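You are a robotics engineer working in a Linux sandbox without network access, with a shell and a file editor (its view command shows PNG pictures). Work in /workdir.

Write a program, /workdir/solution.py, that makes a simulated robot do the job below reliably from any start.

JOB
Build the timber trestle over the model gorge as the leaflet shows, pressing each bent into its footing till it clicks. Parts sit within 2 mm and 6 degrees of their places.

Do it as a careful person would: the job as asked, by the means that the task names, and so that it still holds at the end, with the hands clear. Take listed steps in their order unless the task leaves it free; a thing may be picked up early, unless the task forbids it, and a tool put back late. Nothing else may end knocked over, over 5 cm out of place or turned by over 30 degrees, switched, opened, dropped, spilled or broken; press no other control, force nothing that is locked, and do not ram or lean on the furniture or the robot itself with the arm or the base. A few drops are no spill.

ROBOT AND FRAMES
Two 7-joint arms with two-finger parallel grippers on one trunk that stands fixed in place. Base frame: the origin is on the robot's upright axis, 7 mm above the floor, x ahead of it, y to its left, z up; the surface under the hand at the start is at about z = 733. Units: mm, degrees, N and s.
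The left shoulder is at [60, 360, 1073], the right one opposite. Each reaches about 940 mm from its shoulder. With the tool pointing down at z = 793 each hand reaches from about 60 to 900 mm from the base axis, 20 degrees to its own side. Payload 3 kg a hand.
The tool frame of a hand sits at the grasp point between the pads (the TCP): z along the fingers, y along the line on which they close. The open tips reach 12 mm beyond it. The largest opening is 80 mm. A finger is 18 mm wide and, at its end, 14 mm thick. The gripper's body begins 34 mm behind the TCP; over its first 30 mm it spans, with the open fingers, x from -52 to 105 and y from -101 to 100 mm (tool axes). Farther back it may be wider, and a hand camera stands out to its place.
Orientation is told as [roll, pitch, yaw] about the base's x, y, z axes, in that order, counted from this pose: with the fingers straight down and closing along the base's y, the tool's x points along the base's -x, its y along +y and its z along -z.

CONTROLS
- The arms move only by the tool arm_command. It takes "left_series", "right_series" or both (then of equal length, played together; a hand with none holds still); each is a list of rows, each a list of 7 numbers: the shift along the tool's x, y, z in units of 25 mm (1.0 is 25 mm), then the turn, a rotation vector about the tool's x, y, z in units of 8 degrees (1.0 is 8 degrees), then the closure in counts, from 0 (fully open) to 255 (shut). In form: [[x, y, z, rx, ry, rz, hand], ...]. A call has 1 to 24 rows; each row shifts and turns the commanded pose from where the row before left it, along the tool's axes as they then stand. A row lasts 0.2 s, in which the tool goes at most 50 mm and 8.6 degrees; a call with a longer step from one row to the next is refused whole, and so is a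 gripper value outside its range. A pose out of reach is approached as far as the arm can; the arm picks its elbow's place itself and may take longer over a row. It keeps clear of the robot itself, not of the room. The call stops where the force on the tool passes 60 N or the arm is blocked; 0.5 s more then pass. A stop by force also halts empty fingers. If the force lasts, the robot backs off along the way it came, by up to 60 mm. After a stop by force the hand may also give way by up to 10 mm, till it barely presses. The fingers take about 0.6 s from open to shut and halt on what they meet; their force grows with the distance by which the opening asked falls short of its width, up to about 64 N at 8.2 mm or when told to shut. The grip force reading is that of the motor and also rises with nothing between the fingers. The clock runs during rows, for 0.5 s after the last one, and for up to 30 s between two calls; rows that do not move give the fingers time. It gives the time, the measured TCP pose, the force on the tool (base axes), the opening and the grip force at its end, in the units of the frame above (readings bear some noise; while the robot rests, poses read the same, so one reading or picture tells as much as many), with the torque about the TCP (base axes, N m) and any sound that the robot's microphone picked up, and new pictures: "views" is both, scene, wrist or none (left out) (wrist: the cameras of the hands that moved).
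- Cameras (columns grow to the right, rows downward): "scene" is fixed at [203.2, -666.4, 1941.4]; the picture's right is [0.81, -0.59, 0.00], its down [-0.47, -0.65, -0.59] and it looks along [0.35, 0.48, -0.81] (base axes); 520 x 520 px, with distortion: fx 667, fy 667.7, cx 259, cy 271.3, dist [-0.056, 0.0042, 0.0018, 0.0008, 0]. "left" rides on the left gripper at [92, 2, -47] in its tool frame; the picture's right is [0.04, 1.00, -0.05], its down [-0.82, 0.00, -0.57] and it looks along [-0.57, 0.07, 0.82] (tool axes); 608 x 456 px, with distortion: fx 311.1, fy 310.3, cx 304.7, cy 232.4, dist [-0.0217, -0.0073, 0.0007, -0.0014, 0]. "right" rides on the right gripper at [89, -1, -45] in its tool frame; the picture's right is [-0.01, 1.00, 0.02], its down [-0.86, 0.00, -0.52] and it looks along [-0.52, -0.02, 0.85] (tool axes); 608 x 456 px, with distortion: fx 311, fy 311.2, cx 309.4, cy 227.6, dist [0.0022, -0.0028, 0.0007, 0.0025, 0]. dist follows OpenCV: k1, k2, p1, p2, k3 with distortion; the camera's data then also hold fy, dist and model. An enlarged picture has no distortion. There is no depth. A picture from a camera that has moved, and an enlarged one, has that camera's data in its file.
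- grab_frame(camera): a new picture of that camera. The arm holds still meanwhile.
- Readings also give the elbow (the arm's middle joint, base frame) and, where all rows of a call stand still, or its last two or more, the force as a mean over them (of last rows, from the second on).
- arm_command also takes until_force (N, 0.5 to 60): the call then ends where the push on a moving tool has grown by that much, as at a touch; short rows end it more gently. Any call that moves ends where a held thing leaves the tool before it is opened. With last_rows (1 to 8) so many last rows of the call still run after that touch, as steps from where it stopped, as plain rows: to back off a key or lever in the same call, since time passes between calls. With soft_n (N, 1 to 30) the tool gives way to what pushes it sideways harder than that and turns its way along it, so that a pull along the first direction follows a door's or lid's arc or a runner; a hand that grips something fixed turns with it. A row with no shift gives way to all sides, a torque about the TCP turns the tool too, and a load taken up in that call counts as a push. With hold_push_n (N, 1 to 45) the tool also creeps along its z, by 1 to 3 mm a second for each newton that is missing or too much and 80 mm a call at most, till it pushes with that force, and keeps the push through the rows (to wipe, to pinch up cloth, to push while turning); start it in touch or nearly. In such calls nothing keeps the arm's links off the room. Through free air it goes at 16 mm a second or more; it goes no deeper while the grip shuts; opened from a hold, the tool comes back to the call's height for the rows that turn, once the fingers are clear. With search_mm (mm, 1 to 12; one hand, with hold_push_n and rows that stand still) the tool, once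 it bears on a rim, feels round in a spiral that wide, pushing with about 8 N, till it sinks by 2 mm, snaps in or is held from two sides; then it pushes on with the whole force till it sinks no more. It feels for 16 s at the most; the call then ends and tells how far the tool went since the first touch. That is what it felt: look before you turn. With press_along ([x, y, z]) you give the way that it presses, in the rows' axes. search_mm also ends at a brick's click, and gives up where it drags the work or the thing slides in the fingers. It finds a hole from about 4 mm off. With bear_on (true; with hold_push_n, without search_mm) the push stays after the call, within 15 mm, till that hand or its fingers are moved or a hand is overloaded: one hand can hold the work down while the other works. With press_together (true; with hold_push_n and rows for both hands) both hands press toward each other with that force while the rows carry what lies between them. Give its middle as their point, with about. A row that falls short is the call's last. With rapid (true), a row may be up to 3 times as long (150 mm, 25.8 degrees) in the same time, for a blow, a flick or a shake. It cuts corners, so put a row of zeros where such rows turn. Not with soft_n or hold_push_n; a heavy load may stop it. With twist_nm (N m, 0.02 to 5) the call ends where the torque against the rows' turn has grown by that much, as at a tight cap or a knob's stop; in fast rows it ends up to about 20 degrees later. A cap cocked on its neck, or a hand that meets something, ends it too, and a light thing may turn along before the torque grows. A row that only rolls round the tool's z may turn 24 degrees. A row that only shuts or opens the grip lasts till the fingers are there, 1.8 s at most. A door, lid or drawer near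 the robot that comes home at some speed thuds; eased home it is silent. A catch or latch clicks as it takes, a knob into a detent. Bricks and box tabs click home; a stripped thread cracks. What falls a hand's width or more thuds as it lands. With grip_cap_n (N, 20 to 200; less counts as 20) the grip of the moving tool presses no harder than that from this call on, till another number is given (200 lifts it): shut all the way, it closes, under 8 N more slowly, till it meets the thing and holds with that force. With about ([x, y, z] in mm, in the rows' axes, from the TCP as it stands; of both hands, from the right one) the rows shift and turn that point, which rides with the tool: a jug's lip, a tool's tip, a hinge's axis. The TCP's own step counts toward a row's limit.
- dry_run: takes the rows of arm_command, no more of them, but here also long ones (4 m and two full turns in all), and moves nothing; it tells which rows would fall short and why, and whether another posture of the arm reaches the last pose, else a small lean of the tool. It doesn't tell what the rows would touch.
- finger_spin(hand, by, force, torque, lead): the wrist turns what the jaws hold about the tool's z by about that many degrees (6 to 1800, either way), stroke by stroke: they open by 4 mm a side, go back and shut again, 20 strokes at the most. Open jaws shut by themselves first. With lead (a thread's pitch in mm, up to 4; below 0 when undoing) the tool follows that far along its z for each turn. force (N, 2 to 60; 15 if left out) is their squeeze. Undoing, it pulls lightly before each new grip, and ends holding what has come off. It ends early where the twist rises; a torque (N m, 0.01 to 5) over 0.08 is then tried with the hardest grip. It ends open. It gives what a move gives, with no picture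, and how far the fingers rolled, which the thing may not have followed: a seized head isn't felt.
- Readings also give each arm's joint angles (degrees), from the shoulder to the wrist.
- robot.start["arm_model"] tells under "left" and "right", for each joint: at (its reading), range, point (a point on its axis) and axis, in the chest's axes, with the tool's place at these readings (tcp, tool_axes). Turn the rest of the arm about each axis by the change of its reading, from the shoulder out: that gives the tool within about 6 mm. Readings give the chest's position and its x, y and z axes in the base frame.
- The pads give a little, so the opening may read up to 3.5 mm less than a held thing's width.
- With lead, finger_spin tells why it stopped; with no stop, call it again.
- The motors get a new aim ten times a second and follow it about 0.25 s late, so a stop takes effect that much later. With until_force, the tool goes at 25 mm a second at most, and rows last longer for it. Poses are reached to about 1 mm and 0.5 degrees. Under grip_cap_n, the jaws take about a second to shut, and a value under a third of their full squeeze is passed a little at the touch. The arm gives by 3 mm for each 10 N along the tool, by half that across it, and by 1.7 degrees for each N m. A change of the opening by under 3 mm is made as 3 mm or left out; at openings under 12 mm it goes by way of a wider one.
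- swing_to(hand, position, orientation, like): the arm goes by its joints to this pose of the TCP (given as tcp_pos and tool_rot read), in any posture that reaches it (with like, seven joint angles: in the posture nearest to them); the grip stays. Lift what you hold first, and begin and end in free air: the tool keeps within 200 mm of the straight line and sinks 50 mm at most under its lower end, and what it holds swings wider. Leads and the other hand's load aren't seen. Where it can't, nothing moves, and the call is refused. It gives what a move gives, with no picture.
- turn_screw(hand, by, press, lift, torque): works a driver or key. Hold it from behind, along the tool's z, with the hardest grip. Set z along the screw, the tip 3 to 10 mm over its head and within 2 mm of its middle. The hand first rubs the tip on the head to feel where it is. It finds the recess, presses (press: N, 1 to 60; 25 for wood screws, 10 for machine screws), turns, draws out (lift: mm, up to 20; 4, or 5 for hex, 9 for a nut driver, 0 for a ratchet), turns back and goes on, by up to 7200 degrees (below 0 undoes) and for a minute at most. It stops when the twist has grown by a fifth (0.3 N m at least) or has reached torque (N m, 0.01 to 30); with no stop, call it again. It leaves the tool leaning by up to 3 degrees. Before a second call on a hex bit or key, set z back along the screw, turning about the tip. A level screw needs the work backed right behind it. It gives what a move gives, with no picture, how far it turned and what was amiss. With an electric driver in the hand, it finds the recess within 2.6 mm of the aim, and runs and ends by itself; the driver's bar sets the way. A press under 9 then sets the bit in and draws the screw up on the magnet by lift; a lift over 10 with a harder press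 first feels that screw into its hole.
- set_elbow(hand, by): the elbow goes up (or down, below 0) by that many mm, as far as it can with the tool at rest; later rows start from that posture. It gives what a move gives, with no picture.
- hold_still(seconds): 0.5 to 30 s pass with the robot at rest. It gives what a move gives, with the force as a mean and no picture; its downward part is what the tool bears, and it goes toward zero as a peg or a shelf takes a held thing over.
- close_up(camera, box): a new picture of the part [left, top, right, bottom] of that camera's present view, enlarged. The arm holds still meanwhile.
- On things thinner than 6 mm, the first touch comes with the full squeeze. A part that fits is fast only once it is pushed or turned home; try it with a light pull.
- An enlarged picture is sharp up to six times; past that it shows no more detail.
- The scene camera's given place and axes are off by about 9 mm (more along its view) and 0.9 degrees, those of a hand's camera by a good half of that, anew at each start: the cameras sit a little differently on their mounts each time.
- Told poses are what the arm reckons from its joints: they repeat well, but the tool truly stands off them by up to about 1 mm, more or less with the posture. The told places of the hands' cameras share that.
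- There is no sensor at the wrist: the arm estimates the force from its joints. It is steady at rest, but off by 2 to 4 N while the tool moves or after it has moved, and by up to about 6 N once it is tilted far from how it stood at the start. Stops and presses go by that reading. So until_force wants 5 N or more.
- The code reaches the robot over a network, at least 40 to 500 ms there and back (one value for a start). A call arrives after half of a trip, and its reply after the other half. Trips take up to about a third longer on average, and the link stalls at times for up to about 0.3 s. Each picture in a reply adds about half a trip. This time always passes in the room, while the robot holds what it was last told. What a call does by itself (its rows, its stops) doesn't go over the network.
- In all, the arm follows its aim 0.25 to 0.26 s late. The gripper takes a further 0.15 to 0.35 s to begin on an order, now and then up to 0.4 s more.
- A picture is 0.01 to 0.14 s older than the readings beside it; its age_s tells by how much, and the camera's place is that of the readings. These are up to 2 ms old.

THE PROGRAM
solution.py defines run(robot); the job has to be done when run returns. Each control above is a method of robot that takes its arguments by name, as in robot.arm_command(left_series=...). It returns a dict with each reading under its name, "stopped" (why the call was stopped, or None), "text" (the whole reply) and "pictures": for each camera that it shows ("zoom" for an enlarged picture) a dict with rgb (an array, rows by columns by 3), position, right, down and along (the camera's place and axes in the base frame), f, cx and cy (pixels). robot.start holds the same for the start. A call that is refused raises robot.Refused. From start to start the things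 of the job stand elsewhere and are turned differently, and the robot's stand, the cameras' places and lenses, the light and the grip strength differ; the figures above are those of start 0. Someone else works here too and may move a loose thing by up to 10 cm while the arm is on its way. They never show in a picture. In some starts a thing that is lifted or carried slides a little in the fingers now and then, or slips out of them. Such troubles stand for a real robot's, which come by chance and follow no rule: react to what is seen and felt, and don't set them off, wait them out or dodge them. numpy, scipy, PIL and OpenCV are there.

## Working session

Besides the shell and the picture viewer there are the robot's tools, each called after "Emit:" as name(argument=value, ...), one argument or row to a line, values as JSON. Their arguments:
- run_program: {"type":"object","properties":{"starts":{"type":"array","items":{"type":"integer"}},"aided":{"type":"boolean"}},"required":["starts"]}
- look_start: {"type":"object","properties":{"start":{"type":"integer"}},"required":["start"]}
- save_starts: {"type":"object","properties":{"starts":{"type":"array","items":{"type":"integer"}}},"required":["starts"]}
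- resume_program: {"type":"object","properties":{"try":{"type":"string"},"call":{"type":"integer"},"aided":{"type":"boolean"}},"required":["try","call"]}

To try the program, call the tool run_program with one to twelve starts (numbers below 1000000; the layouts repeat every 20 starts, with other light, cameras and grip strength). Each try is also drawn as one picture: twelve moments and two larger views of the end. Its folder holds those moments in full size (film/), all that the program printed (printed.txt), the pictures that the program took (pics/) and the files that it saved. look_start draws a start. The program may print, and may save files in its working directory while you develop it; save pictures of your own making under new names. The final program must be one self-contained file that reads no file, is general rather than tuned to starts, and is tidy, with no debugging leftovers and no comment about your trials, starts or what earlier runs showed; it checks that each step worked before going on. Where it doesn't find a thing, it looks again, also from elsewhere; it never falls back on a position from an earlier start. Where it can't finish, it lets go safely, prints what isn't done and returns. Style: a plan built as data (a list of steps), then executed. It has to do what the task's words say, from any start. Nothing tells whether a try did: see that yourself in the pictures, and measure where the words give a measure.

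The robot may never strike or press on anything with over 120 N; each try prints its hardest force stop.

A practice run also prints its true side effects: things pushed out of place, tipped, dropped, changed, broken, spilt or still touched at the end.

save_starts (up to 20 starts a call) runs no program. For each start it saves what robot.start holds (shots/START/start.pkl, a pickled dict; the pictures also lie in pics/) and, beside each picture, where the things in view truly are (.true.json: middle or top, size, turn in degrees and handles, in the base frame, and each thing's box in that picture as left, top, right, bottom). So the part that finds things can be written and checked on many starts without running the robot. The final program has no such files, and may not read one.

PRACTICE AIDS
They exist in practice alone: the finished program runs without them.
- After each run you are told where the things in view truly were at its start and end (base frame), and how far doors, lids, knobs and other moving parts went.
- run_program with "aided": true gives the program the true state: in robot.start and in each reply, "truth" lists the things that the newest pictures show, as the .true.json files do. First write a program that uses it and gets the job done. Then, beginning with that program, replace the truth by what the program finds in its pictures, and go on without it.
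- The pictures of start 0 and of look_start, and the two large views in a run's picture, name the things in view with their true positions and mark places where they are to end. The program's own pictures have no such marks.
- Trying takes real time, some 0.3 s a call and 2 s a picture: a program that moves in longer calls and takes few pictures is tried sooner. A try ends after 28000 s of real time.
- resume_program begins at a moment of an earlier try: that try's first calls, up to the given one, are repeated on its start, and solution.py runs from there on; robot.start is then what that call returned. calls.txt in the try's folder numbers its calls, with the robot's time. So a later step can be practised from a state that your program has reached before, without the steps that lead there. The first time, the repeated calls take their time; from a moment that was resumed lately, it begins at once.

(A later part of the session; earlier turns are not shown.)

```bash
cd /workdir && cat src/30_vision.py src/40_arm.py
```

```text
# ---------------------------------------------------------------- pictures

# Middle and half width of each colour's tones, counted from the grey of the footings.
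COLOURS = {
    "grass": ((-0.4, -0.06, 0.34), (0.8, 0.1, 0.18)),
    "stone": ((0.0, -0.01, 0.0), (0.6, 0.04, 0.07)),
    "dark timber": ((-0.95, 0.18, 0.22), (0.6, 0.07, 0.15)),
    "light timber": ((-0.25, 0.25, 0.34), (0.36, 0.1, 0.16)),
    "sleepers": ((-0.75, 0.07, 0.04), (0.36, 0.06, 0.1)),
    "red": ((-0.4, 0.85, 0.4), (0.8, 0.45, 0.5)),
}


def camera_pose(picture):
    axes = np.array([picture["right"], picture["down"], picture["along"]], float).T
    return pose(picture["position"], Rotation.from_matrix(axes).as_matrix())


class View:
    """An undistorted picture. `told` is the camera's pose as reported, `at` the corrected one (to `wobble` mm)."""

    def __init__(self, picture, correction=np.eye(4), grey=None):
        self.rgb = np.ascontiguousarray(picture["rgb"], np.uint8)
        self.f = float(picture["f"])
        self.centre = np.array([picture["cx"], picture["cy"]], float) - 0.5
        if picture.get("dist") is not None:
            lens = np.array([[self.f, 0, self.centre[0]], [0, picture.get("fy", self.f), self.centre[1]], [0, 0, 1]])
            ideal = lens.copy()
            ideal[1, 1] = self.f
            self.rgb = cv2.undistort(self.rgb, lens, np.array(picture["dist"], float), None, ideal)
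        self.size = np.array(self.rgb.shape[1::-1])
        self.told = camera_pose(picture)
        self.at = self.told @ correction
        self.covers, self.wobble = [], 0.6
        self._tones, self._edges, self._likeness = {}, {}, {}
        self.grey = np.median(self.tones(1.2), (0, 1)) if grey is None else grey

    def tones(self, blur):
        """Logarithmic brightness and two colour differences: steps in them do not depend on the light."""
        if blur not in self._tones:
            r, g, b = cv2.split(np.log(cv2.GaussianBlur(self.rgb.astype(np.float32), (0, 0), 0.6) + 14))
            self._tones[blur] = cv2.GaussianBlur(cv2.merge([(r + g + b) / 3, r - g, (r + g) / 2 - b]), (0, 0), blur)
        return self._tones[blur]

    def likeness(self, middle, width):
        """How well each pixel matches a colour, from 0 to 1."""
        if middle not in self._likeness:
            off = (self.tones(0.7) - np.float32(self.grey + middle)) / np.float32(width)
            self._likeness[middle] = 1 / (1 + np.square(off * off).sum(2) ** 2)
        return self._likeness[middle]

    def edge_maps(self, slack):
        """For eight directions: how clearly an edge with that normal passes within `slack` pixels."""
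        slack = max(1, round(slack))
        if slack not in self._edges:
            blur = 0.7 if slack < 4 else 1.2 if slack < 8 else 2.0
            dx, dy = (cv2.Sobel(self.tones(blur), -1, *d, scale=0.3 * np.hypot(blur, 0.9)) for d in ((1, 0), (0, 1)))
            xx, yy, xy = (cv2.GaussianBlur(p.sum(2), (0, 0), blur) for p in (dx * dx, dy * dy, dx * dy))
            maps = []
            for angle in np.arange(8) * np.pi / 4:
                share = np.maximum((xx - yy) * np.float32(np.cos(angle)) + 2 * xy * np.float32(np.sin(angle)), 0)
                found = cv2.dilate((share / (xx + yy + 0.05 ** 2)) ** 2, disc(slack))
                maps.append(cv2.GaussianBlur(found, (0, 0), 0.6 * slack))
            self._edges[slack] = np.array(maps) - 0.5 * np.mean(maps, 0)
        return self._edges[slack]

    def flat(self, points):
        """Pixels of points given in the camera's axes."""
        return points[..., :2] / np.maximum(points[..., 2:], 1.0) * self.f + self.centre

    def pixels(self, points):
        return self.flat(apply(inverse(self.at), points))

    def shows(self, pixels, border=2):
        return np.all((pixels >= border) & (pixels <= self.size - 1 - border), -1)

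    def sees(self, points, covers=(), border=4):
        """Which of the points are in the picture and behind none of the covers (shape, pose, margin)."""
        local = apply(inverse(self.at), points)
        seen = self.shows(self.flat(local), border) & (local[:, 2] > 20)
        for shape, at, grow in [*covers, *self.covers]:
            if seen.any():
                seen[seen] = ~shape.hides(apply(inverse(at), self.at[:3, 3]), apply(inverse(at), points[seen]), grow)
        return seen

    def read(self, image, points):
        """The values of an image of this view's size at the pixels of points."""
        column, row = np.moveaxis(self.pixels(points).round().clip(0, self.size - 1).astype(int), -1, 0)
        return image[row, column]

    def rays(self, pixels):
        slopes = (np.asarray(pixels, float) - self.centre) / self.f
        return np.concatenate([slopes, np.ones_like(slopes[..., :1])], -1) @ self.at[:3, :3].T

    def on_level(self, pixels, z):
        rays = self.rays(pixels)
        return self.at[:3, 3] + rays * (z - self.at[2, 3]) / np.minimum(rays[..., 2:], -1e-3)


def disc(radius):
    return cv2.getStructuringElement(cv2.MORPH_ELLIPSE, (2 * radius + 1, 2 * radius + 1))


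def sample(image, pixels):
    grid = np.ascontiguousarray(pixels, np.float32).reshape(pixels.shape[0], -1, 2)
    found = cv2.remap(image, grid, None, cv2.INTER_LINEAR, borderMode=cv2.BORDER_REPLICATE)
    return found.reshape(pixels.shape[:-1] + image.shape[2:])


# ---------------------------------------------------------------- fitting shapes to edges

def visible_edges(view, shape, seen_as, covers, among=slice(None)):
    """Indices, pixels and picture normals of the edge points of a shape whose pose in the camera is seen_as."""
    index = shape.edges_seen(np.linalg.inv(seen_as)[:3, 3], among)
    points = apply(seen_as, shape.points[index])
    keep = view.sees(apply(view.at, points), covers)
    index, points = index[keep], points[keep]
    pixels = view.flat(points)
    along = view.flat(points + shape.along[index] @ seen_as[:3, :3].T) - pixels
    keep = np.linalg.norm(along, axis=1) * points[:, 2] / view.f > 0.3
    return index[keep], pixels[keep], unit(along[keep, ::-1] * (1, -1))


def edge_offsets(view, pixels, normals, reach):
    """Offsets along the normals of the three best steps in tone within reach, and their strengths."""
    blur = 0.7 if reach < 7 else 1.2 if reach < 16 else 2.0
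    pitch = 0.7 * blur
    steps = np.arange(-int(reach / pitch) - 2, int(reach / pitch) + 3) * pitch
    line = pixels[:, None] + steps[:, None] * normals[:, None]
    side = (normals[:, ::-1] * (1, -1))[:, None] * 1.5 * blur
    tones = [sample(view.tones(blur), line + k * side) for k in (-2, -1, 0, 1, 2)]
    mean = sum(tones) / 5
    across = np.linalg.norm(mean[:, 2:] - mean[:, :-2], axis=2) / (2 * pitch) * np.hypot(blur, 0.9) * 2.5
    skew = np.linalg.norm(tones[3] - tones[1], axis=2)[:, 2:-2] / (3 * blur) * np.hypot(blur, 0.9) * 2.5
    before, here, after = across[:, :-2], across[:, 1:-1], across[:, 2:]
    strength = np.where((here > before) & (here >= after) & (skew < 0.5 * here + 0.02), here, 0)
    offset = steps[2:-2] + pitch * np.clip(0.5 * (before - after) / np.minimum(before - 2 * here + after, -1e-9), -1, 1)
    best = np.argsort(-strength, 1)[:, :3]
    return np.take_along_axis(offset, best, 1), np.take_along_axis(strength, best, 1)


def lone_edges(pixels, normals, apart=3.0):
    """False for edge points that have a parallel edge so close by that the two blur into one."""
    delta = pixels[None] - pixels[:, None]
    across = np.abs((delta * normals[:, None]).sum(2))
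    near = (delta ** 2).sum(2) < 64
    return ~(near & (across > 0.6) & (across < apart) & (np.abs(normals @ normals.T) > 0.95)).any(1)


def on_outline(view, shape, seen_as, pixels, normals):
    """Which edge points have the shape on one side only."""
    back = np.linalg.inv(view.at @ seen_as)
    one, two = (shape.hides(apply(back, view.at[:3, 3]), apply(back, view.at[:3, 3] + 2000 * view.rays(pixels + k * normals)))
                for k in (-2, 2))
    return one ^ two


@dataclass
class Fit:
    values: np.ndarray
    scores: list
    counts: list

    @property
    def score(self):
        """Share of the expected edge points at which the pictures show an edge."""
        return float(np.dot(self.scores, self.counts) / max(sum(self.counts), 25))

    @property
    def evidence(self):
        """Of two fits to the same pictures, the one that explains more edges has more of this."""
        return (self.score - 0.3) * sum(self.counts)


def fit_edges(sights, poses_of, leeway, reaches, values, most=350):
    """Find the values for which the shapes' edges lie on the pictures' edges.

    sights: (view, shape, covers); poses_of(values): the shape's pose in the camera for each sight;
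    leeway: how far each value may plausibly be from zero; reaches: search widths in mm, round by round;
    values: where to start.
    """
    leeway = np.asarray(leeway, float)
    for reach in reaches:
        found, counts = [], []
        for (view, shape, covers), seen_as in zip(sights, poses_of(values)):
            index, pixels, normals = visible_edges(view, shape, seen_as, covers)
            counts.append(len(index))
            keep = np.arange(len(index))[::len(index) // most + 1]
            per_mm = view.f / max(apply(seen_as, shape.points[index].mean(0) if len(index) else shape.middle)[2], 20)
            width = max(reach * per_mm, 2.0)
            if width < 7:
                keep = keep[lone_edges(pixels[keep], normals[keep])]
            index, pixels, normals = index[keep], pixels[keep], normals[keep]
            offset, strength = edge_offsets(view, pixels, normals, width) if len(index) else np.zeros((2, 0, 3))
            trust = strength ** 2 / (strength ** 2 + 0.07 ** 2) * np.sqrt(strength / (strength[:, :1] + 1e-9))
            if reach > 1.2 and (outer := on_outline(view, shape, seen_as, pixels, normals)).sum() > 0.1 * len(index):
                trust[~outer] *= 0.15
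            found.append((view, shape.points[index], normals, (pixels * normals).sum(1)[:, None] + offset, trust,
                          np.full(len(index), width), np.full(len(index), max(0.8, 0.16 * per_mm))))
        goal, trust, width, close = (np.concatenate([f[k] for f in found]) for k in (3, 4, 5, 6))

        def lines(trial):
            return np.concatenate([(f[0].flat(apply(T, f[1])) * f[2]).sum(1) for f, T in zip(found, poses_of(trial))])

        here = lines(values)
        slopes = np.array([(lines(values + 1e-3 * row) - here) * 1e3 for row in np.diag(leeway)]).T
        change, rows = np.zeros(len(leeway)), np.arange(len(here))
        for share in (0.7, 0.5, 0.35, 0.25, 0.2, 0.2):
            errors = goal - (here + slopes @ change)[:, None]
            weights = trust / (1 + (errors / (share * width[:, None] + 0.2)) ** 2) ** 2
            pick = weights.argmax(1)
            weight = weights[rows, pick] / (0.25 * width + 0.8) ** 2
            normal = slopes.T @ (slopes * weight[:, None]) + np.eye(len(leeway))
            change = np.linalg.solve(normal, slopes.T @ (weight * (goal[rows, pick] - here)) - values / leeway)
        values = values + change * leeway
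    hits = (np.minimum(trust * 2.5, 1) * (np.abs(goal - lines(values)[:, None]) < close[:, None])).max(1)
    scores = [h.mean() if len(h) else 0.0 for h in np.split(hits, np.cumsum([len(f[1]) for f in found])[:-1])]
    return Fit(values, scores, counts)


def fit_pose(shape, views, guess, leeway, reaches, covers=(), tries=1, pivot=None):
    """The pose near the guess that fits the pictures.

    leeway: three shifts and three turns in the pivot's frame, which is the shape's middle unless given.
    Further tries start from ever farther round the guess.
    Each of several cameras may stand a little beside its reckoned place.
    """
    pivot = pose(apply(guess, shape.middle)) if pivot is None else pivot
    back = inverse(pivot) @ guess
    leeway = np.maximum([*leeway, *np.repeat([view.wobble * (len(views) > 1) for view in views], 2)], 1e-3)

    def placed(values):
        return pivot @ nudged(np.eye(4), values) @ back

    def poses_of(values):
        return [shift(*aside) @ inverse(view.at) @ placed(values) for view, aside in zip(views, values[6:].reshape(-1, 2))]

    def fit_from(start):
        return fit_edges([(view, shape, covers) for view in views], poses_of, leeway, reaches, np.pad(start, (0, 2 * len(views))))

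    best = fit_from(np.zeros(6))
    for k, start in enumerate(np.random.default_rng(0).normal(size=(tries - 1, 6))):
        if best.score < 0.8 - 0.01 * k and (fit := fit_from((0.8 + 0.1 * k) * start * leeway[:6])).score > best.score + 0.02:
            best = fit
    return placed(best.values), best


def ends_offset(kind, views, at, covers):
    """How far a dark part whose looks repeat lies along itself from a pose, by where the darkness ends."""
    half, offsets = kind.shape.high[1], kind.period / 12 * np.arange(-60, 61)
    step = np.pad(np.sign(np.arange(-12, 13)) / 12, 12)
    contrast = -np.abs(offsets[24:-24]) / 100
    for view, side in itertools.product(views, (-1, 1)):
        z = 0 if side * apply(inverse(at), view.at[:3, 3])[1] > half else kind.sketch.high[2]
        points = apply(at, [(x, side * half + y, z) for y in offsets for x in (-4, 0, 4)])
        light = np.where(view.sees(points, covers), view.read(view.tones(0.7), points)[:, 0], np.nan)
        contrast += np.nan_to_num(np.correlate(light.reshape(-1, 3).mean(1), side * step)).clip(0)
    return offsets[24 + contrast.argmax()]


def fit_part(kind, views, guess, leeway, reaches, covers, tries=1, pivot=None):
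    at, fit = fit_pose(kind.shape, views, guess, leeway, reaches, covers, tries, pivot)
    if kind.period:
        at = at @ shift(y=ends_offset(kind, views, at, covers))
        at, fit = fit_pose(kind.shape, views, at, leeway, reaches[1:], covers, pivot=pivot)
    return at, fit


# ---------------------------------------------------------------- searching for shapes

def grid(middle, half, pitch):
    axes = [m + pitch * np.arange(-int(h / pitch), int(h / pitch) + 1) for m, h in zip(middle, half)]
    return np.stack(np.meshgrid(*axes), -1).reshape(-1, len(axes))


class Search:
    """Looks for a shape whose core points have a colour, by rating many poses at once against the pictures."""

    def __init__(self, shape, core, colour, views, covers=()):
        self.shape, self.core, self.views, self.covers = shape, core, views, covers
        self.colours = [cv2.dilate(view.likeness(*COLOURS[colour]), disc(1)) for view in views]
        shares = np.cumsum(shape.lengths ** -0.5)
        self.some = np.searchsorted(shares, np.linspace(0, shares[-1], 130))

    @staticmethod
    def project(view, poses, points):
        """Camera matrices of the poses, and for each pose the columns, rows and flat indices of the points."""
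        lens = np.array([[view.f, 0, view.centre[0]], [0, view.f, view.centre[1]], [0, 0, 1]])
        matrices = np.moveaxis(lens @ inverse(view.at)[:3] @ poses, 1, 0).astype(np.float32, order="C")
        x, y, z = matrices @ np.c_[points, np.ones(len(points))].T.astype(np.float32)
        width, height = view.size.tolist()
        column, row = (np.clip(p / z.clip(1) + 0.5, 0, n - 1) for p, n in ((x, width), (y, height)))
        return matrices, column, row, row.astype(np.int32) * width + column.astype(np.int32)

    def tint(self, k, poses):
        return self.colours[k].take(self.project(self.views[k], poses, self.core)[3]).mean(1)

    def outline(self, k, poses, slack):
        view, shape, some = self.views[k], self.shape, self.some
        matrices, column, row, index = self.project(view, poses, shape.points[some])
        dx, dy, dz = matrices[..., :3] @ shape.along[some].T.astype(np.float32)
        layer = (np.arctan2(column * dz - dx, dy - row * dz) * (8 / np.pi) + 8.5).astype(np.int32) & 7
        eyes = np.einsum("nji,nj->ni", poses[:, :3, :3], view.at[:3, 3] - poses[:, :3, 3])
        one, two = (eyes @ side.T > (side * shape.points[some]).sum(1) for side in shape.sides[:, some])
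        seen = (one ^ two) | (one & ~shape.smooth[some])
        edges = view.edge_maps(slack * view.f / np.median(matrices[2, :, 3]).clip(50))
        return (edges.take(index + layer * edges[0].size) * seen).sum(1) / (seen.sum(1) + 2)

    def rate(self, poses, weights, slack=None):
        scores = np.zeros(len(poses))
        for k, weight in enumerate(weights.T):
            shown = np.flatnonzero(weight)
            for some in np.array_split(shown, len(shown) // 2000 + 1) if len(shown) else ():
                tint = self.tint(k, poses[some])
                scores[some] += weight[some] * (0.4 * tint + self.outline(k, poses[some], slack) if slack else tint)
        return scores

    def distinct(self, poses, scores, apart, count):
        """Indices of the best poses that differ from all better ones."""
        corners = poses[:, :3] @ np.r_[np.c_[self.shape.low, self.shape.high, self.shape.corners[1]], [[1, 1, 1]]]
        left, best = np.argsort(-scores), []
        while len(left) and len(best) < count:
            best.append(left[0])
            left = left[np.abs(corners[left] - corners[left[0]]).max((1, 2)) > apart]
        return best

    def find(self, turns, places, slack, leeway, count=3):
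        """The likeliest poses, best first. They start as shift(place) @ turn and may stray by about the leeway."""
        centres = places + apply(turns[0], self.shape.middle)
        seen = np.array([view.sees(centres, self.covers) for view in self.views]).T
        shares = seen / (seen.sum(1, keepdims=True) + 0.15)
        shifts = np.zeros((len(places), 4, 4))
        shifts[:, :3, 3] = places
        tints = np.array([self.rate(shifts + turn, shares) for turn in turns])
        order = np.argsort(-tints, axis=None)[:min((tints > 0.4).sum(), 60000)]
        if not len(order):
            return []
        turn, place = np.divmod(order, len(places))
        poses, weights = np.array(turns)[turn] + shifts[place], shares[place]
        keep = self.distinct(poses, self.rate(poses, weights, slack), 2 * slack, 8 * count)
        poses, weights = poses[keep], weights[keep]
        random, brood = np.random.default_rng(0), 50
        for share in (1, 0.8, 0.6, 0.45, 0.3):
            steps = random.normal(size=(len(poses) * brood, 6)) * leeway * share
            steps[::brood] = 0
            trials = np.repeat(poses @ pose(self.shape.middle), brood, 0)
            trials[:, :3, 3] += steps[:, :3]
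            trials[:, :3, :3] = Rotation.from_rotvec(steps[:, 3:], degrees=True).as_matrix() @ trials[:, :3, :3]
            trials = trials @ pose(-self.shape.middle)
            scores = self.rate(trials, np.repeat(weights, brood, 0), slack * (1 if share > 0.7 else 0.45))
            pick = scores.reshape(-1, brood).argmax(1) + brood * np.arange(len(poses))
            poses, scores = trials[pick], scores[pick]
        return list(poses[self.distinct(poses, scores, 1.5 * slack, count)])


# ---------------------------------------------------------------- the arms

DOWN = pose(turn=np.diag([-1.0, 1.0, -1.0]))
PAD_MIDDLE = 3.0
WRIST_LENGTH, WRIST_OFFSET = 207.0, 88.0
FINGER_TIP = 11.8
FULL_OPENING = 80.0
HARDEST_PRESS = 50.0


def tool_pose(at, yaw=0.0, pitch=0.0, roll=0.0):
    return pose(at) @ turned(z=yaw) @ turned(y=pitch) @ turned(x=roll) @ DOWN


def tilt(tool):
    return lean(tool @ DOWN)


def finger_solids(opening):
    half = opening / 2
    finger = [block(18, 14.2, -5.5, FINGER_TIP, (0, half + 7.1)),
              np.array([ring(21, 9, -22, (0, half + 21)), ring(18, 7, -5.5, (0, half + 11))]),
              block(21, 14.5, -34, -22, (0, half + 18.3))]
    return [solid * (1, side, 1) for solid in finger for side in (-1, 1)]


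def body_solids(mount):
    """The gripper's body, the box on its back, the camera, and the wrist."""
    return [block(42, 204, -125, -34), block(62, 70, -110, -75), block(24, 40, -82, -43, (-41, 0)),
            apply(mount, block(30, 30, -35, 0)), drum(90, 90, -160, -110, 8), drum(60, 60, -290, -160, 8)]


class Arm:
    """One arm. `at` is its measured tool pose, `aim` the pose that its commands are believed to lead to."""

    def __init__(self, robot, name, clicks):
        self.robot, self.name, self.clicks = robot, name, clicks
        self.side = 1 if name == "left" else -1
        start = robot.start
        self.shoulder = np.add(start["chest position"], start["arm_model"][name]["point"][0])
        self.note(start)
        self.aim, self.closure = self.at, 0
        self.frame = View(start["pictures"][name])
        self.told_mount = inverse(self.at) @ self.frame.told
        self.correction, self.grey = np.eye(4), None

    @property
    def mount(self):
        return self.told_mount @ self.correction

    def note(self, reply):
        roll, pitch, yaw = reply[f"{self.name}_tool_rot"]
        self.at = tool_pose(reply[f"{self.name}_tcp_pos"], yaw, pitch, roll)
        self.opening = reply[f"{self.name}_width"]
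        self.force = np.array(reply[f"{self.name}_force"])
        self.stopped = reply["stopped"]
        self.listen(reply)

    def listen(self, reply):
        self.clicks += [line for line in reply["text"].splitlines()
                        if line.startswith("heard") and ("snap" in line or "click" in line)]

    # What it can reach

    def effort(self, tools, most=712):
        """The price of tool poses by the posture that they need; infinite out of reach."""
        x, y, z = np.moveaxis(np.einsum("...i,...ij->...j", self.shoulder - tools[..., :3, 3], tools[..., :3, :3]), -1, 0)
        stretch = np.hypot(np.hypot(x, y) - WRIST_OFFSET, z + WRIST_LENGTH)
        last_joint = (self.side * np.degrees(np.arctan2(y, x)) + 225) % 360 - 225
        slant = np.degrees(np.arccos(np.clip(-tools[..., 2, 2], -1, 1)))
        price = (0.2 * slant + 0.3 * np.maximum(slant - 45, 0) + 0.025 * np.abs(last_joint)
                 + 0.15 * np.maximum(stretch - 670, 0) + np.maximum(stretch - 704, 0))
        return np.where((stretch > 260) & (stretch < most) & (np.abs(last_joint + 45) < 152) & (slant < 72), price, np.inf)

    def reaches(self, tool):
        return self.effort(tool, 697) < np.inf

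    def retreats(self, point):
        """Ever longer shifts that bring the point towards the arm."""
        return np.outer(np.arange(0, 400, 25), unit((self.shoulder - point) * (1, 1, 0)) + (0, 0, 0.15))

    def attitude(self, T):
        """The tool's tilt vector and its yaw, the latter on the branch that the last joint can turn to."""
        axis = np.cross((0, 0, -1), T[:3, 2])
        tipped = unit(axis) * tilt(T)
        x, y, _ = T[:3, 3] - self.shoulder
        bearing = np.degrees(np.arctan2(y, x))
        yaw = heading(turned(*-tipped) @ T @ DOWN)
        return np.array([*tipped[:2], bearing + self.side * ((self.side * (yaw - bearing) + 225) % 360 - 225)])

    def line(self, A, B, step=45.0):
        """Poses after A up to B, each a row's length from the one before."""
        a, b = (np.r_[T[:3, 3], self.attitude(T)] for T in (A, B))
        count = int(max(np.linalg.norm((b - a)[:3]) / step, (np.linalg.norm((b - a)[3:5]) + abs(b[5] - a[5])) / 8)) + 1
        return [pose(v[:3]) @ turned(*v[3:5]) @ turned(z=v[5]) @ DOWN for v in np.linspace(a, b, count + 1)[1:]]

    def rows(self, poses):
        steps = [inverse(A) @ B for A, B in itertools.pairwise([self.aim, *poses])]
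        return [[*(T[:3, 3] / 25).tolist(), *(spin_of(T) / 8).tolist(), self.closure] for T in steps]

    def can_follow(self, *targets):
        """Asks the robot whether the arm gets through these poses."""
        poses = [T for A, B in itertools.pairwise([self.aim, *targets]) for T in self.line(A, B)[::-1][::9][::-1]]
        try:
            return "fall short" not in self.robot.dry_run(**{f"{self.name}_series": self.rows(poses[:24])})["text"]
        except self.robot.Refused:
            return False

    # Moving

    def follow(self, poses, **options):
        """Go through the poses, a row each. False if the call was stopped."""
        for first in range(0, len(poses), 24):
            some = poses[first:first + 24]
            self.note(self.robot.arm_command(**{f"{self.name}_series": self.rows(some)}, **options))
            distance, angle = gap(self.at, some[-1])
            rested = len(some) > 3 and some[-4] is some[-1]
            self.aim = self.at if self.stopped or (rested and (distance > 2.5 or angle > 1.2)) else some[-1]
            if self.stopped:
                return False
        return True

    def go(self, *targets, step=45.0, rest=0, **options):
        """Go through the targets; with rows of rest, ease into the last one."""
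        poses = [self.aim, *(T for A, B in itertools.pairwise([self.aim, *targets]) for T in self.line(A, B, step))]
        if rest:
            poses[-1:] = [*(between(*poses[-2:], share) for share in (0.55, 0.85)), *poses[-1:] * (rest + 1)]
        return self.follow(poses[1:], **options)

    def settle(self, target):
        """Come down to the target, and allow for the lag that the joints' friction leaves."""
        above = shift(z=4) @ target
        for _ in range(3):
            if not self.follow([*self.line(self.aim, above, 8), above, *self.line(above, target, 1.1), target]):
                return
            distance, angle = gap(self.at, target)
            say('     settle', self.at[:3, 3] - target[:3, 3], round(angle, 2))
            self.aim = between(target, self.at, 1.0 if distance > 1 else 0.5)
            if distance < 0.8 and angle < 0.6:
                return

    def lower(self, target, force, beyond=12.0):
        """Go straight down through the target until the force has grown by that much. True if it did."""
        height = self.aim[2, 3] - target[2, 3]
        heights = np.linspace(height, -beyond, int(np.clip(height + beyond, 2, 24)))
        if self.follow([shift(z=z) @ target for z in heights], until_force=force):
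            return False
        self.aim = shift(z=self.at[2, 3] - target[2, 3]) @ target
        return True

    def press(self, target):
        """Touch the target and press ever harder until something clicks. The arm's sideways give is steered out."""
        free, clicks = self.force, len(self.clicks)
        if not self.lower(target, 6, 16):
            return
        touch = self.aim
        way = 0.32 * unit((self.shoulder - target[:3, 3]) * (1, 1, 0)) - (0, 0, 1)
        for _ in range(14):
            force = self.force - free
            say('     press', self.at[:3, 3] - target[:3, 3], force)
            if len(self.clicks) > clicks or force[2] > HARDEST_PRESS:
                break
            deeper = pose(3.5 * way + force * (0.25, 0.25, 0)) @ self.aim
            if not self.follow([between(self.aim, deeper, 0.5), deeper]):
                return
        self.go(touch, step=6)

    def move_fingers(self, opening):
        self.set_opening(opening)
        self.follow([self.aim] * 3)

    def set_opening(self, opening):
        """Takes effect with the next move."""
        self.closure = round(255 * (1 - min(opening, FULL_OPENING) / FULL_OPENING))

    # Looking

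    def facing(self, target, distance, yaw, pitch, roll):
        """The tool pose of that attitude in which the camera faces the target from that distance."""
        turn = tool_pose((0, 0, 0), yaw, pitch, roll)
        return pose(target - apply(turn @ self.mount @ turned(x=6), (0, 0, distance))) @ turn

    def view_poses(self, eye, target):
        """The tool poses in reach that put the camera at the eye, facing the target; the handiest first."""
        along = unit(target - eye)
        right = unit(np.cross((1, 0, 0), along))
        facing = pose(eye, np.c_[right, np.cross(along, right), along])
        poses = [facing @ turned(z=roll) @ turned(x=-6) @ inverse(self.mount) for roll in range(0, 360, 10)]
        yaw = self.attitude(self.aim)[2]
        return sorted((T for T in poses if self.reaches(T) and tilt(T) < 45),
                      key=lambda T: tilt(T) + 0.2 * abs(self.attitude(T)[2] - yaw))

    def shoot(self, points=None, margin=8.0):
        """A picture, enlarged as far as the points with a margin in mm still fit in."""
        size = self.frame.size.astype(float)
        middle, extent = size / 2, size
        if points is not None:
            local = apply(inverse(self.at @ self.mount), points)
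            pixels = np.clip(self.frame.flat(local), 0, size)
            needed = np.ptp(pixels, axis=0) + 2 * margin * self.frame.f / max(local[:, 2].mean(), 50)
            extent = size * np.clip((needed / size).max(), 1 / 6, 1)
            middle = np.clip((pixels.min(0) + pixels.max(0)) / 2, extent / 2, size - extent / 2)
        box = np.r_[middle - extent / 2, middle + extent / 2].round().astype(int).tolist()
        reply = self.robot.close_up(camera=self.name, box=box)
        self.listen(reply)
        view = View(reply["pictures"]["zoom"], self.correction, self.grey)
        self.at = view.told @ inverse(self.told_mount)
        view.covers.append((Shape(finger_solids(self.opening), drawn=0), self.at, 1.0))
        return view
```

```bash
cd /workdir && cat src/50_site.py src/60_grasp.py
```

```text
# ---------------------------------------------------------------- what is known of the work

# How far round its last known place a part is looked for: at first, and once it has been moved or dropped.
NEAR, FAR = 45.0, 125.0


@dataclass(eq=False)
class Part:
    """askew: it need not lie flat; sure: its pose is known from close by; doubt: NEAR or FAR."""
    kind: Kind
    at: np.ndarray
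    fit: Fit = None
    askew: bool = False
    sure: bool = False
    built: bool = False
    doubt: float = NEAR

    @property
    def middle(self):
        return apply(self.at, self.kind.shape.middle)

    @property
    def corners(self):
        return apply(self.at, self.kind.hull.corners)

    def misfit(self, goal, within=np.inf):
        """How far its underside, as far as that is within a distance of its middle, lies beside and above the goal."""
        corners = self.kind.hull.corners
        off = apply(self.at - goal, corners[corners[:, 2] < 0.1].clip(-within, within))
        return np.linalg.norm(off[:, :2].mean(0)), off[:, 2].max()

    def overlaps(self, other):
        return any(a.kind.hull.distance(apply(inverse(a.at) @ b.at, b.kind.skin)).min() < -1.5
                   or a.kind.hull.distance(apply(inverse(a.at), [b.middle]))[0] < 0
                   for a, b in ((self, other), (other, self)))


class Relief:
    """The height of whatever stands on each square millimetre in front of the robot."""
    CORNER, SIZE = np.array([150, -750]), np.array([1100, 1500])

    def __init__(self, heights):
        self.heights = np.full(self.SIZE, heights, np.float32)
        self._widened = {}

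    def cells(self, points):
        return (points[:, :2] - self.CORNER).round().astype(int).clip(0, self.SIZE - 1)

    def add(self, shapes, at):
        self._widened = {}
        for solid in (apply(at, solid) for shape in shapes for solid in shape.solids):
            cells = self.cells(solid.reshape(-1, 3))
            window = tuple(slice(a, b + 1) for a, b in zip(cells.min(0), cells.max(0)))
            planes = faces(solid)
            rise = np.where(np.abs(planes[:, 2]) < 1e-6, 1e-6, planes[:, 2])
            cuts = -((np.moveaxis(np.mgrid[window], 0, -1) + self.CORNER) @ planes[:, :2].T + planes[:, 3]) / rise
            top, bottom = cuts[..., rise > 0].min(2), cuts[..., rise < 0].max(2)
            self.heights[window] = np.maximum(self.heights[window], np.where(top > bottom, top, 0))

    def clearance(self, points, margin):
        """How far the lowest of the points is above everything within the margin around it."""
        if margin not in self._widened:
            self._widened[margin] = cv2.dilate(self.heights, disc(margin))
        return (points[:, 2] - self._widened[margin][tuple(self.cells(points).T)]).min()


class Site:
    """The gorge on its board, the leaflet, the parts, and the heights of whatever else stands about."""

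    def __init__(self, at, scale):
        self.at, self.scale = at, scale
        self.kinds = make_kinds(scale)
        self.gorge, self.bulk = gorge_shape(scale), gorge_bulk(scale)
        self.board = Shape([scale * fixture_solids()[0]], drawn=0)
        self.holders = [Shape([scale * solid for solid in holder], drawn=0) for holder in holder_solids()]
        self.table = at[2, 3] - BOARD_THICKNESS * scale
        self.leaflet = None
        self.parts, self.mistaken = [], []
        self.clutter = Relief(self.table - 50)
        self.ground = self.lay_ground()

    def lay_ground(self):
        ground = Relief(self.table)
        ground.add([self.gorge, Shape([self.scale * solid for solid in fixture_solids()], drawn=0)], self.at)
        ground.add([self.leaflet] if self.leaflet else [], np.eye(4))
        return ground

    def move(self, at):
        """The board has slid, and all that is on it."""
        for part in self.parts:
            if self.off_board([part.middle[:2]])[0] < 0:
                part.at, part.sure = at @ inverse(self.at) @ part.at, False
        self.at = at
        self.ground = self.lay_ground()

    def point(self, x, y, z=0.0):
        return apply(self.at, self.scale * np.array([x, y, z], float))

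    def place(self, step):
        return pose(self.point(*step.place), self.at[:3, :3])

    def off_board(self, spots):
        """How far (x, y) spots lie outside the board; negative on it."""
        local = apply(inverse(self.at), np.c_[spots, np.zeros(len(spots))])
        return np.maximum(self.board.low - local, local - self.board.high)[:, :2].max(1)

    def add_leaflet(self, at, scale):
        self.leaflet = Shape([apply(at, scale * slab([(-3, -5), (185, -5), (185, 249), (143.5, 249)], -200, 200))], drawn=0)
        self.ground = self.lay_ground()

    def covers(self, but=None):
        return [(self.bulk, self.at, -0.5), (self.leaflet, np.eye(4), 0.0),
                *[(holder, self.at, -0.6) for holder in self.holders],
                *[(part.kind.hull, part.at, -0.2) for part in self.parts if part is not but]]

    def relief(self, but=None, more=()):
        relief = Relief(self.ground.heights)
        for part in [*self.parts, *more]:
            if part is not but:
                relief.add([part.kind.hull], part.at)
        return relief

    def loose(self, kind):
        return [part for part in self.parts if part.kind is kind and not part.built]

    def lacks(self, kind):
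        return sum(part.kind is kind for part in self.parts) < kind.count

    def coloured(self, colour, views, points):
        """Which of the points show the colour in most of the pictures that have them in sight."""
        matches = np.array([view.shows(view.pixels(points)) & (view.read(cv2.dilate(
            cv2.blur(view.likeness(*COLOURS[colour]), (3, 3)), disc(round(view.f / 80))), points) > 0.55) for view in views])
        some = np.flatnonzero(matches.any(0))
        seen = np.array([view.sees(points[some], self.covers()) for view in views])
        return some[(seen & matches[:, some]).sum(0) > np.maximum(0.7 * seen.sum(0), min(1, len(views) - 1))]

    def fitted(self, kind, views, guesses, askew=False):
        """Parts fitted to the pictures from the guesses, but for those that lie inside something else."""
        turn, parts = np.degrees(2 / kind.shape.radius), []
        leeway = (2, 2, 3, turn, turn, turn) if askew else (2, 2, 0.7, 0.2 * turn, 0.2 * turn, turn)
        for guess in guesses:
            at, fit = fit_part(kind, views, guess, leeway, (4, 2.5, 1.5, 1, 0.7), self.covers(), 4 if askew else 1)
            inside = min(shape.distance(apply(inverse(self.at) @ at, kind.skin)).min() for shape in (self.bulk, self.board))
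            part = Part(kind, at, fit, askew)
            if inside > -4 and fit.score > 0.4 and not any(map(part.overlaps, self.parts)):
                parts.append(part)
        return parts

    def resting(self, kind, views, middle, half, rests):
        """Poses in which a part of a kind may be lying flat on the board or the table."""
        spots = grid(middle[:2], half, 4)
        outside = self.off_board(spots)
        raised = kind.raised * np.all(np.abs(spots - self.point(*np.mean(TRACK_STAND, 0))[:2]) < (22, 70), 1)
        places = np.r_[np.c_[spots, np.full(len(spots), self.table)][outside > 0],
                       np.c_[spots, self.at[2, 3] + raised][outside < 4]]
        search = Search(kind.sketch, kind.core, kind.colour, views, self.covers())
        turn = np.degrees(2 / kind.shape.radius)
        guesses = []
        for rest in rests:
            some = self.coloured(kind.colour, views, places + apply(rest, kind.core.mean(0)) * (0, 0, 1))
            sweep = 360 / len(kind.twins) if rest is kind.rests[0] else 360
            turns = [turned(z=yaw) @ rest for yaw in np.arange(0, sweep, 2 * turn)]
            guesses += search.find(turns, places[some], 2.5, (2, 2, 0, 0, 0, turn), 2 if kind.raised else 6)
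        return guesses

    def leaning(self, kind, views, middle, half):
        """Poses in which a part of a kind may be lying any way round, on whatever it has come to rest."""
        points = grid((*middle[:2], self.table + 60), (*half, 58), 5)
        points = points[self.coloured(kind.colour, views, points)]
        points = points[self.board.distance(apply(inverse(self.at), points)) > 2]
        turns = [pose(turn=R) @ pose(-kind.core.mean(0)) for R in Rotation.random(2500, random_state=0).as_matrix()]
        points = np.random.default_rng(0).permutation(points)[:400]
        search = Search(kind.sketch, kind.core, kind.colour, views, self.covers())
        return search.find(turns, points, 3, (2, 2, 3, 6, 6, 6), 8)

    def candidates(self, kind, views, middle, half, thorough):
        usual = len(kind.rests) if kind.shape.radius < 26 else 1
        flat = self.resting(kind, views, middle, half, kind.rests[:usual])
        found = self.fitted(kind, views, flat)

        def unclear():
            return thorough and not any(part.fit.score > 0.7 for part in found)

        if unclear():
            fallen = self.resting(kind, views, middle, half, kind.rests[usual:])
            found += self.fitted(kind, views, fallen)
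            if unclear():
                found += self.fitted(kind, views, flat + fallen + self.leaning(kind, views, middle, half), askew=True)
        return found

    def find_parts(self, views, middle, half, wanted=None):
        """Find the loose parts within a region anew. Those of the wanted kind may lie any way round."""
        former = [part for part in self.parts if not part.built and np.all(np.abs(part.corners - middle)[:, :2] < half)]
        self.parts = [part for part in self.parts if part not in former]
        known = len(self.parts)
        for colour in ("sleepers", "light timber", "dark timber", "red", "stone"):
            hints = [again for part in former if part.kind.colour == colour
                     for again in self.fitted(part.kind, views, [part.at], part.askew)]
            if wanted and wanted.colour != colour:
                self.admit([part for part in hints if part.fit.score > 0.55])
            while self.admit(hints + [part for kind in self.kinds.values() if kind.colour == colour and self.lacks(kind)
                                      for part in self.candidates(kind, views, middle, half, kind is wanted)]):
                pass
        return self.parts[known:]

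    def admit(self, candidates):
        """Take on the best candidate, and further ones as long as they are clear. True if any was taken."""
        known = len(self.parts)
        for part in sorted(candidates, key=self.belief, reverse=True):
            if self.lacks(part.kind) and not any(map(part.overlaps, self.parts)):
                if len(self.parts) > known and part.fit.score < 0.62:
                    break
                self.parts.append(part)
        return len(self.parts) > known

    def belief(self, part):
        """The evidence for a part; less if it is askew, or where a closer look has already shown that none is there."""
        mistakes = sum(np.linalg.norm(part.middle - other.middle) < 15 for other in self.mistaken)
        return part.fit.evidence * (0.85 if part.askew else 1) / 4 ** mistakes

    def find_clutter(self, views):
        """Beside the board, a column is taken up as far as no picture shows the bare table through it."""
        spots = grid(self.at[:2, 3], (400, 650), 6)
        spots = np.c_[spots, np.full(len(spots), self.table)]
        apart = np.sort([self.off_board(spots[:, :2]), self.leaflet.distance(spots),
                         *[part.kind.hull.distance(apply(inverse(part.at), spots)) for part in self.parts]], 0)
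        spots = spots[(apart[0] > 15) & (apart[0] + apart[1] > 85)]
        levels = np.arange(6, 170, 12)
        blocked, free = np.zeros((2, len(levels), len(spots)), bool)
        for view in views:
            shown = spots[view.sees(spots, self.covers()[:2]) & (spots[:, 0] < self.at[0, 3] + 100)]
            tone = np.median(view.read(view.tones(0.7), shown), 0) - view.grey
            plain = np.linalg.norm(view.tones(1.2) - view.tones(3.5), axis=2) < 0.035
            plain &= cv2.blur(view.likeness(tuple(tone), (0.9, 0.07, 0.1)), (3, 3)) > 0.5
            bare = cv2.morphologyEx(cv2.medianBlur(np.uint8(plain), 3), cv2.MORPH_OPEN, disc(round(view.f / 18))) > 0
            for k, level in enumerate(levels):
                points = spots + (0, 0, level)
                seen, through = view.sees(points, self.covers()[:2]), view.read(bare, points)
                free[k] |= seen & through
                blocked[k] |= seen & ~through
        heights = 12 * np.cumprod(~free, 0).sum(0) * blocked[0]
        self.clutter.add([Shape([block(7, 7, 0, h, spot)], drawn=0) for spot, h in zip(spots, heights) if h > 36],
                         shift(z=self.table))


# ---------------------------------------------------------------- choosing grasps

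# Where on the pads (tool x, z) a grip's point may lie, and the price of that.
PAD_SPOTS = (((0, 3), 0), ((0, 6), 1), ((0, 8.5), 3), ((-3.5, 6.5), 2.5), ((3.5, 6.5), 2.5),
             ((-5.5, 8.5), 6), ((5.5, 8.5), 6), ((-7, 10), 10), ((7, 10), 10))
# Angles by which the closing fingers may turn a part that cannot be taken squarely.
TWISTS = (-45, -30, -15, 15, 30, 45)
# Room between each open finger and the part, and its price.
GAPS = ((6.0, 0), (4.0, 1.5), (2.5, 5), (1.6, 14))
RELEASE_GAP = 2.5
# The price of coming within (sideways, vertical) mm of something.
FINGER_ROOM = (((0, 0.6), np.inf), ((1, 0.6), 25), ((2, 0.6), 6), ((4, 0.6), 2), ((0, 2), 2.5))
BODY_ROOM = (((3, 2), np.inf), ((7, 5), 15), ((14, 12), 5))
CLUTTER_ROOM = (((0, -40), 60), ((4, 0), 30), ((14, 10), 12))
DETOUR_PRICE, DEAREST = 30, 250


@lru_cache(None)
def finger_points(opening):
    return skin(finger_solids(opening), 3)


@lru_cache(None)
def body_points(arm):
    return skin(body_solids(arm.mount), 9)


@lru_cache(None)
def hand_shape(arm, opening):
    return Shape(finger_solids(opening) + body_solids(arm.mount), drawn=0)


@dataclass
class Grasp:
    """hold: the tool's pose in the part's frame; twist: how the part turns as it is gripped; goal: where it goes."""
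    price: float
    arm: Arm
    part: Part
    hold: np.ndarray
    twist: np.ndarray
    width: float
    opening: float
    rough: bool
    goal: np.ndarray = None
    usual_hold: np.ndarray = None

    @property
    def take(self):
        return self.part.at @ self.twist @ self.hold

    @property
    def put(self):
        return self.goal @ self.hold

    def holds(self):
        return self.arm.opening > 3 if self.rough else -3.6 < self.arm.opening - self.width < 2


def ways_to_hold(part, arms, relief, rough):
    """Grasps on a part as it lies, priced by its grips alone. Rough ones twist it or take it by its corners."""
    up = part.at[2, :3]
    pads = [(price, turned(y=angle) @ shift(-x, 0, -depth))
            for angle in range(-70, 71, 5) for (x, depth), price in PAD_SPOTS]
    for grip, angle in itertools.product(part.kind.grips, (0, *TWISTS)):
        if rough != (grip.corners or angle != 0) or abs(angle) * grip.width > (0 if grip.corners else 950):
            continue
        twist = pose(grip.point) @ turned(*angle * up) @ pose(-grip.point)
        room = [relief.clearance(apply(part.at @ T, part.kind.skin), 0) for T in (twist, np.eye(4))]
        if abs(grip.axis @ up) > 0.8 or room[0] < min(room[1], 0) - 1:
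            continue
        span = (grip.width + 18 * np.sin(np.radians(abs(angle)))) / np.cos(np.radians(angle))
        for y in (grip.axis, -grip.axis):
            z = unit((up @ y) * y - up)
            frame = pose(grip.point, np.c_[np.cross(y, z), y, z])
            for (price, pad), arm in itertools.product(pads, arms):
                yield Grasp(grip.cost + price + 0.5 * abs(angle), arm, part, frame @ pad, twist, grip.width, span, rough)


def nearness(relief, points, room):
    total = 0
    for (margin, lift), price in room:
        if total < np.inf and relief.clearance(points, margin) < lift:
            total += price
    return total


def crowding(site, relief, arm, tool, openings):
    """The price of a tool pose by what the hand comes near to, and the best of the openings (price, mm) there."""
    body = apply(tool, body_points(arm))
    price, best = nearness(relief, body, BODY_ROOM), (np.inf, FULL_OPENING)
    for extra, opening in openings:
        if price + extra < best[0]:
            best = min(best, (price + extra + nearness(relief, apply(tool, finger_points(opening)), FINGER_ROOM), opening))
    return best[0] + (best[0] < np.inf and nearness(site.clutter, body, CLUTTER_ROOM)), best[1]


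def plan_grasps(site, relief, arms, part, goals, rough=False, limit=DEAREST):
    """The cheapest grasps that take a part from where it lies to one of the goals (price, pose)."""
    options, grasps = list(ways_to_hold(part, arms, relief, rough)), []
    extras, places = (np.array(column) for column in zip(*goals))
    totals = np.zeros((len(options), len(goals)))
    for arm in arms:
        some = [k for k, grasp in enumerate(options) if grasp.arm is arm]
        takes, holds = (np.reshape([getattr(options[k], name) for k in some], (-1, 1, 4, 4)) for name in ("take", "hold"))
        totals[some] = np.c_[[options[k].price for k in some]] + arm.effort(takes) + extras + arm.effort(places @ holds)
    for k in np.argsort(totals.min(1)):
        grasp, arm = options[k], options[k].arm
        if totals[k].min() >= limit:
            break
        start, grasp.opening = crowding(site, relief, arm, grasp.take, [
            (extra, grasp.opening + 2 * room) for room, extra in GAPS if grasp.opening + 2 * room < FULL_OPENING])
        if (start + totals[k].min() >= limit
                or hand_shape(arm, grasp.width).distance(apply(inverse(grasp.hold), part.kind.skin)).min() < -0.8):
            continue
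        grasp.price, release = limit, [(0, min(grasp.width + 2 * RELEASE_GAP, FULL_OPENING))]
        for n in np.argsort(totals[k]):
            if start + totals[k, n] < grasp.price:
                price = start + totals[k, n] + crowding(site, relief, arm, places[n] @ grasp.hold, release)[0]
                if price < grasp.price:
                    grasp.price, grasp.goal = price, places[n]
        if grasp.price < limit:
            grasps = sorted([*grasps, grasp], key=lambda one: one.price)[:40]
            limit = grasps[-1].price if len(grasps) == 40 else limit
    return grasps


def free_spot(site, relief, kind):
    """A spot on the table in front of the board with room for a part and the fingers round it."""
    radius = kind.shape.radius
    patch = apply(pose(turn=site.at[:3, :3]), grid((0, 0, 0), (25 + (radius if radius < 100 else 25), 25 + radius, 0), 5))
    spots = grid((site.point(-255, 0)[0], 0, site.table), (70, 300, 0), 10)
    for spot in sorted(spots, key=lambda spot: 0.4 * abs(spot[1]) - spot[0]):
        if relief.clearance(spot + patch, 4) > -1 and site.clutter.clearance(grid(spot, (130, 130, 0), 10), 4) > -40:
            return spot
    raise Failure("there is no room to set a part down")


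def resting_goals(site, relief, part):
    """Poses (price, pose) on a free spot, from which the part falls upright, or else onto a side."""
    kind, up = part.kind, part.at[2, :3]
    spot = pose(free_spot(site, relief, kind), site.at[:3, :3])
    goals = []
    for rest in kind.rests:
        upright = rest is kind.rests[0]
        x, y, z = np.ptp(apply(rest, kind.hull.corners), axis=0)
        for face in [rest] if upright else [rest @ twin for twin in kind.twins]:
            angle = np.degrees(np.arccos(np.clip(face[2, :3] @ up, -1, 1)))
            if angle > 110 or lean(rest) > min(110, lean(part.at) + 45):
                continue
            for fall in np.arange(0, min(angle + 1, 0.9 * np.degrees(np.arctan2(min(x, y), z))), 7.5):
                tipped = kind.grounded(face @ turned(*fall * unit(np.cross(up, face[2, :3]))))
                goals += [(DETOUR_PRICE * (1 if upright else 3.5) + 0.4 * fall + 2 * abs(np.sin(np.radians(yaw))),
                           spot @ turned(z=yaw) @ tipped) for yaw in range(0, 360, 180 if kind.shape.radius > 100 else 45)]
    return goals


def plan_detours(site, relief, arms, part, limit):
    """The cheapest grasps that take a part to a free spot."""
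    goals = resting_goals(site, relief, part) if limit > DETOUR_PRICE else []
    grasps = plan_grasps(site, relief, arms, part, goals, False, limit) if goals else []
    if (limit := grasps[0].price + 5 if grasps else limit) > DETOUR_PRICE + 20:
        grasps += plan_grasps(site, relief, arms, part, goals, True, limit)
    return sorted(grasps, key=lambda grasp: grasp.price)


def plan_moves(site, arms, part, goal, standing=()):
    """Grasps for a part: straight to its goal, or to a free spot where that is easier. Other parts may be standing."""
    relief = site.relief(part, standing)
    grasps = plan_grasps(site, relief, arms, part, [(0, goal @ twin) for twin in part.kind.twins])
    grasps += plan_detours(site, relief, arms, part, grasps[0].price + 5 if grasps else DEAREST)
    return sorted(grasps, key=lambda grasp: grasp.price)
```

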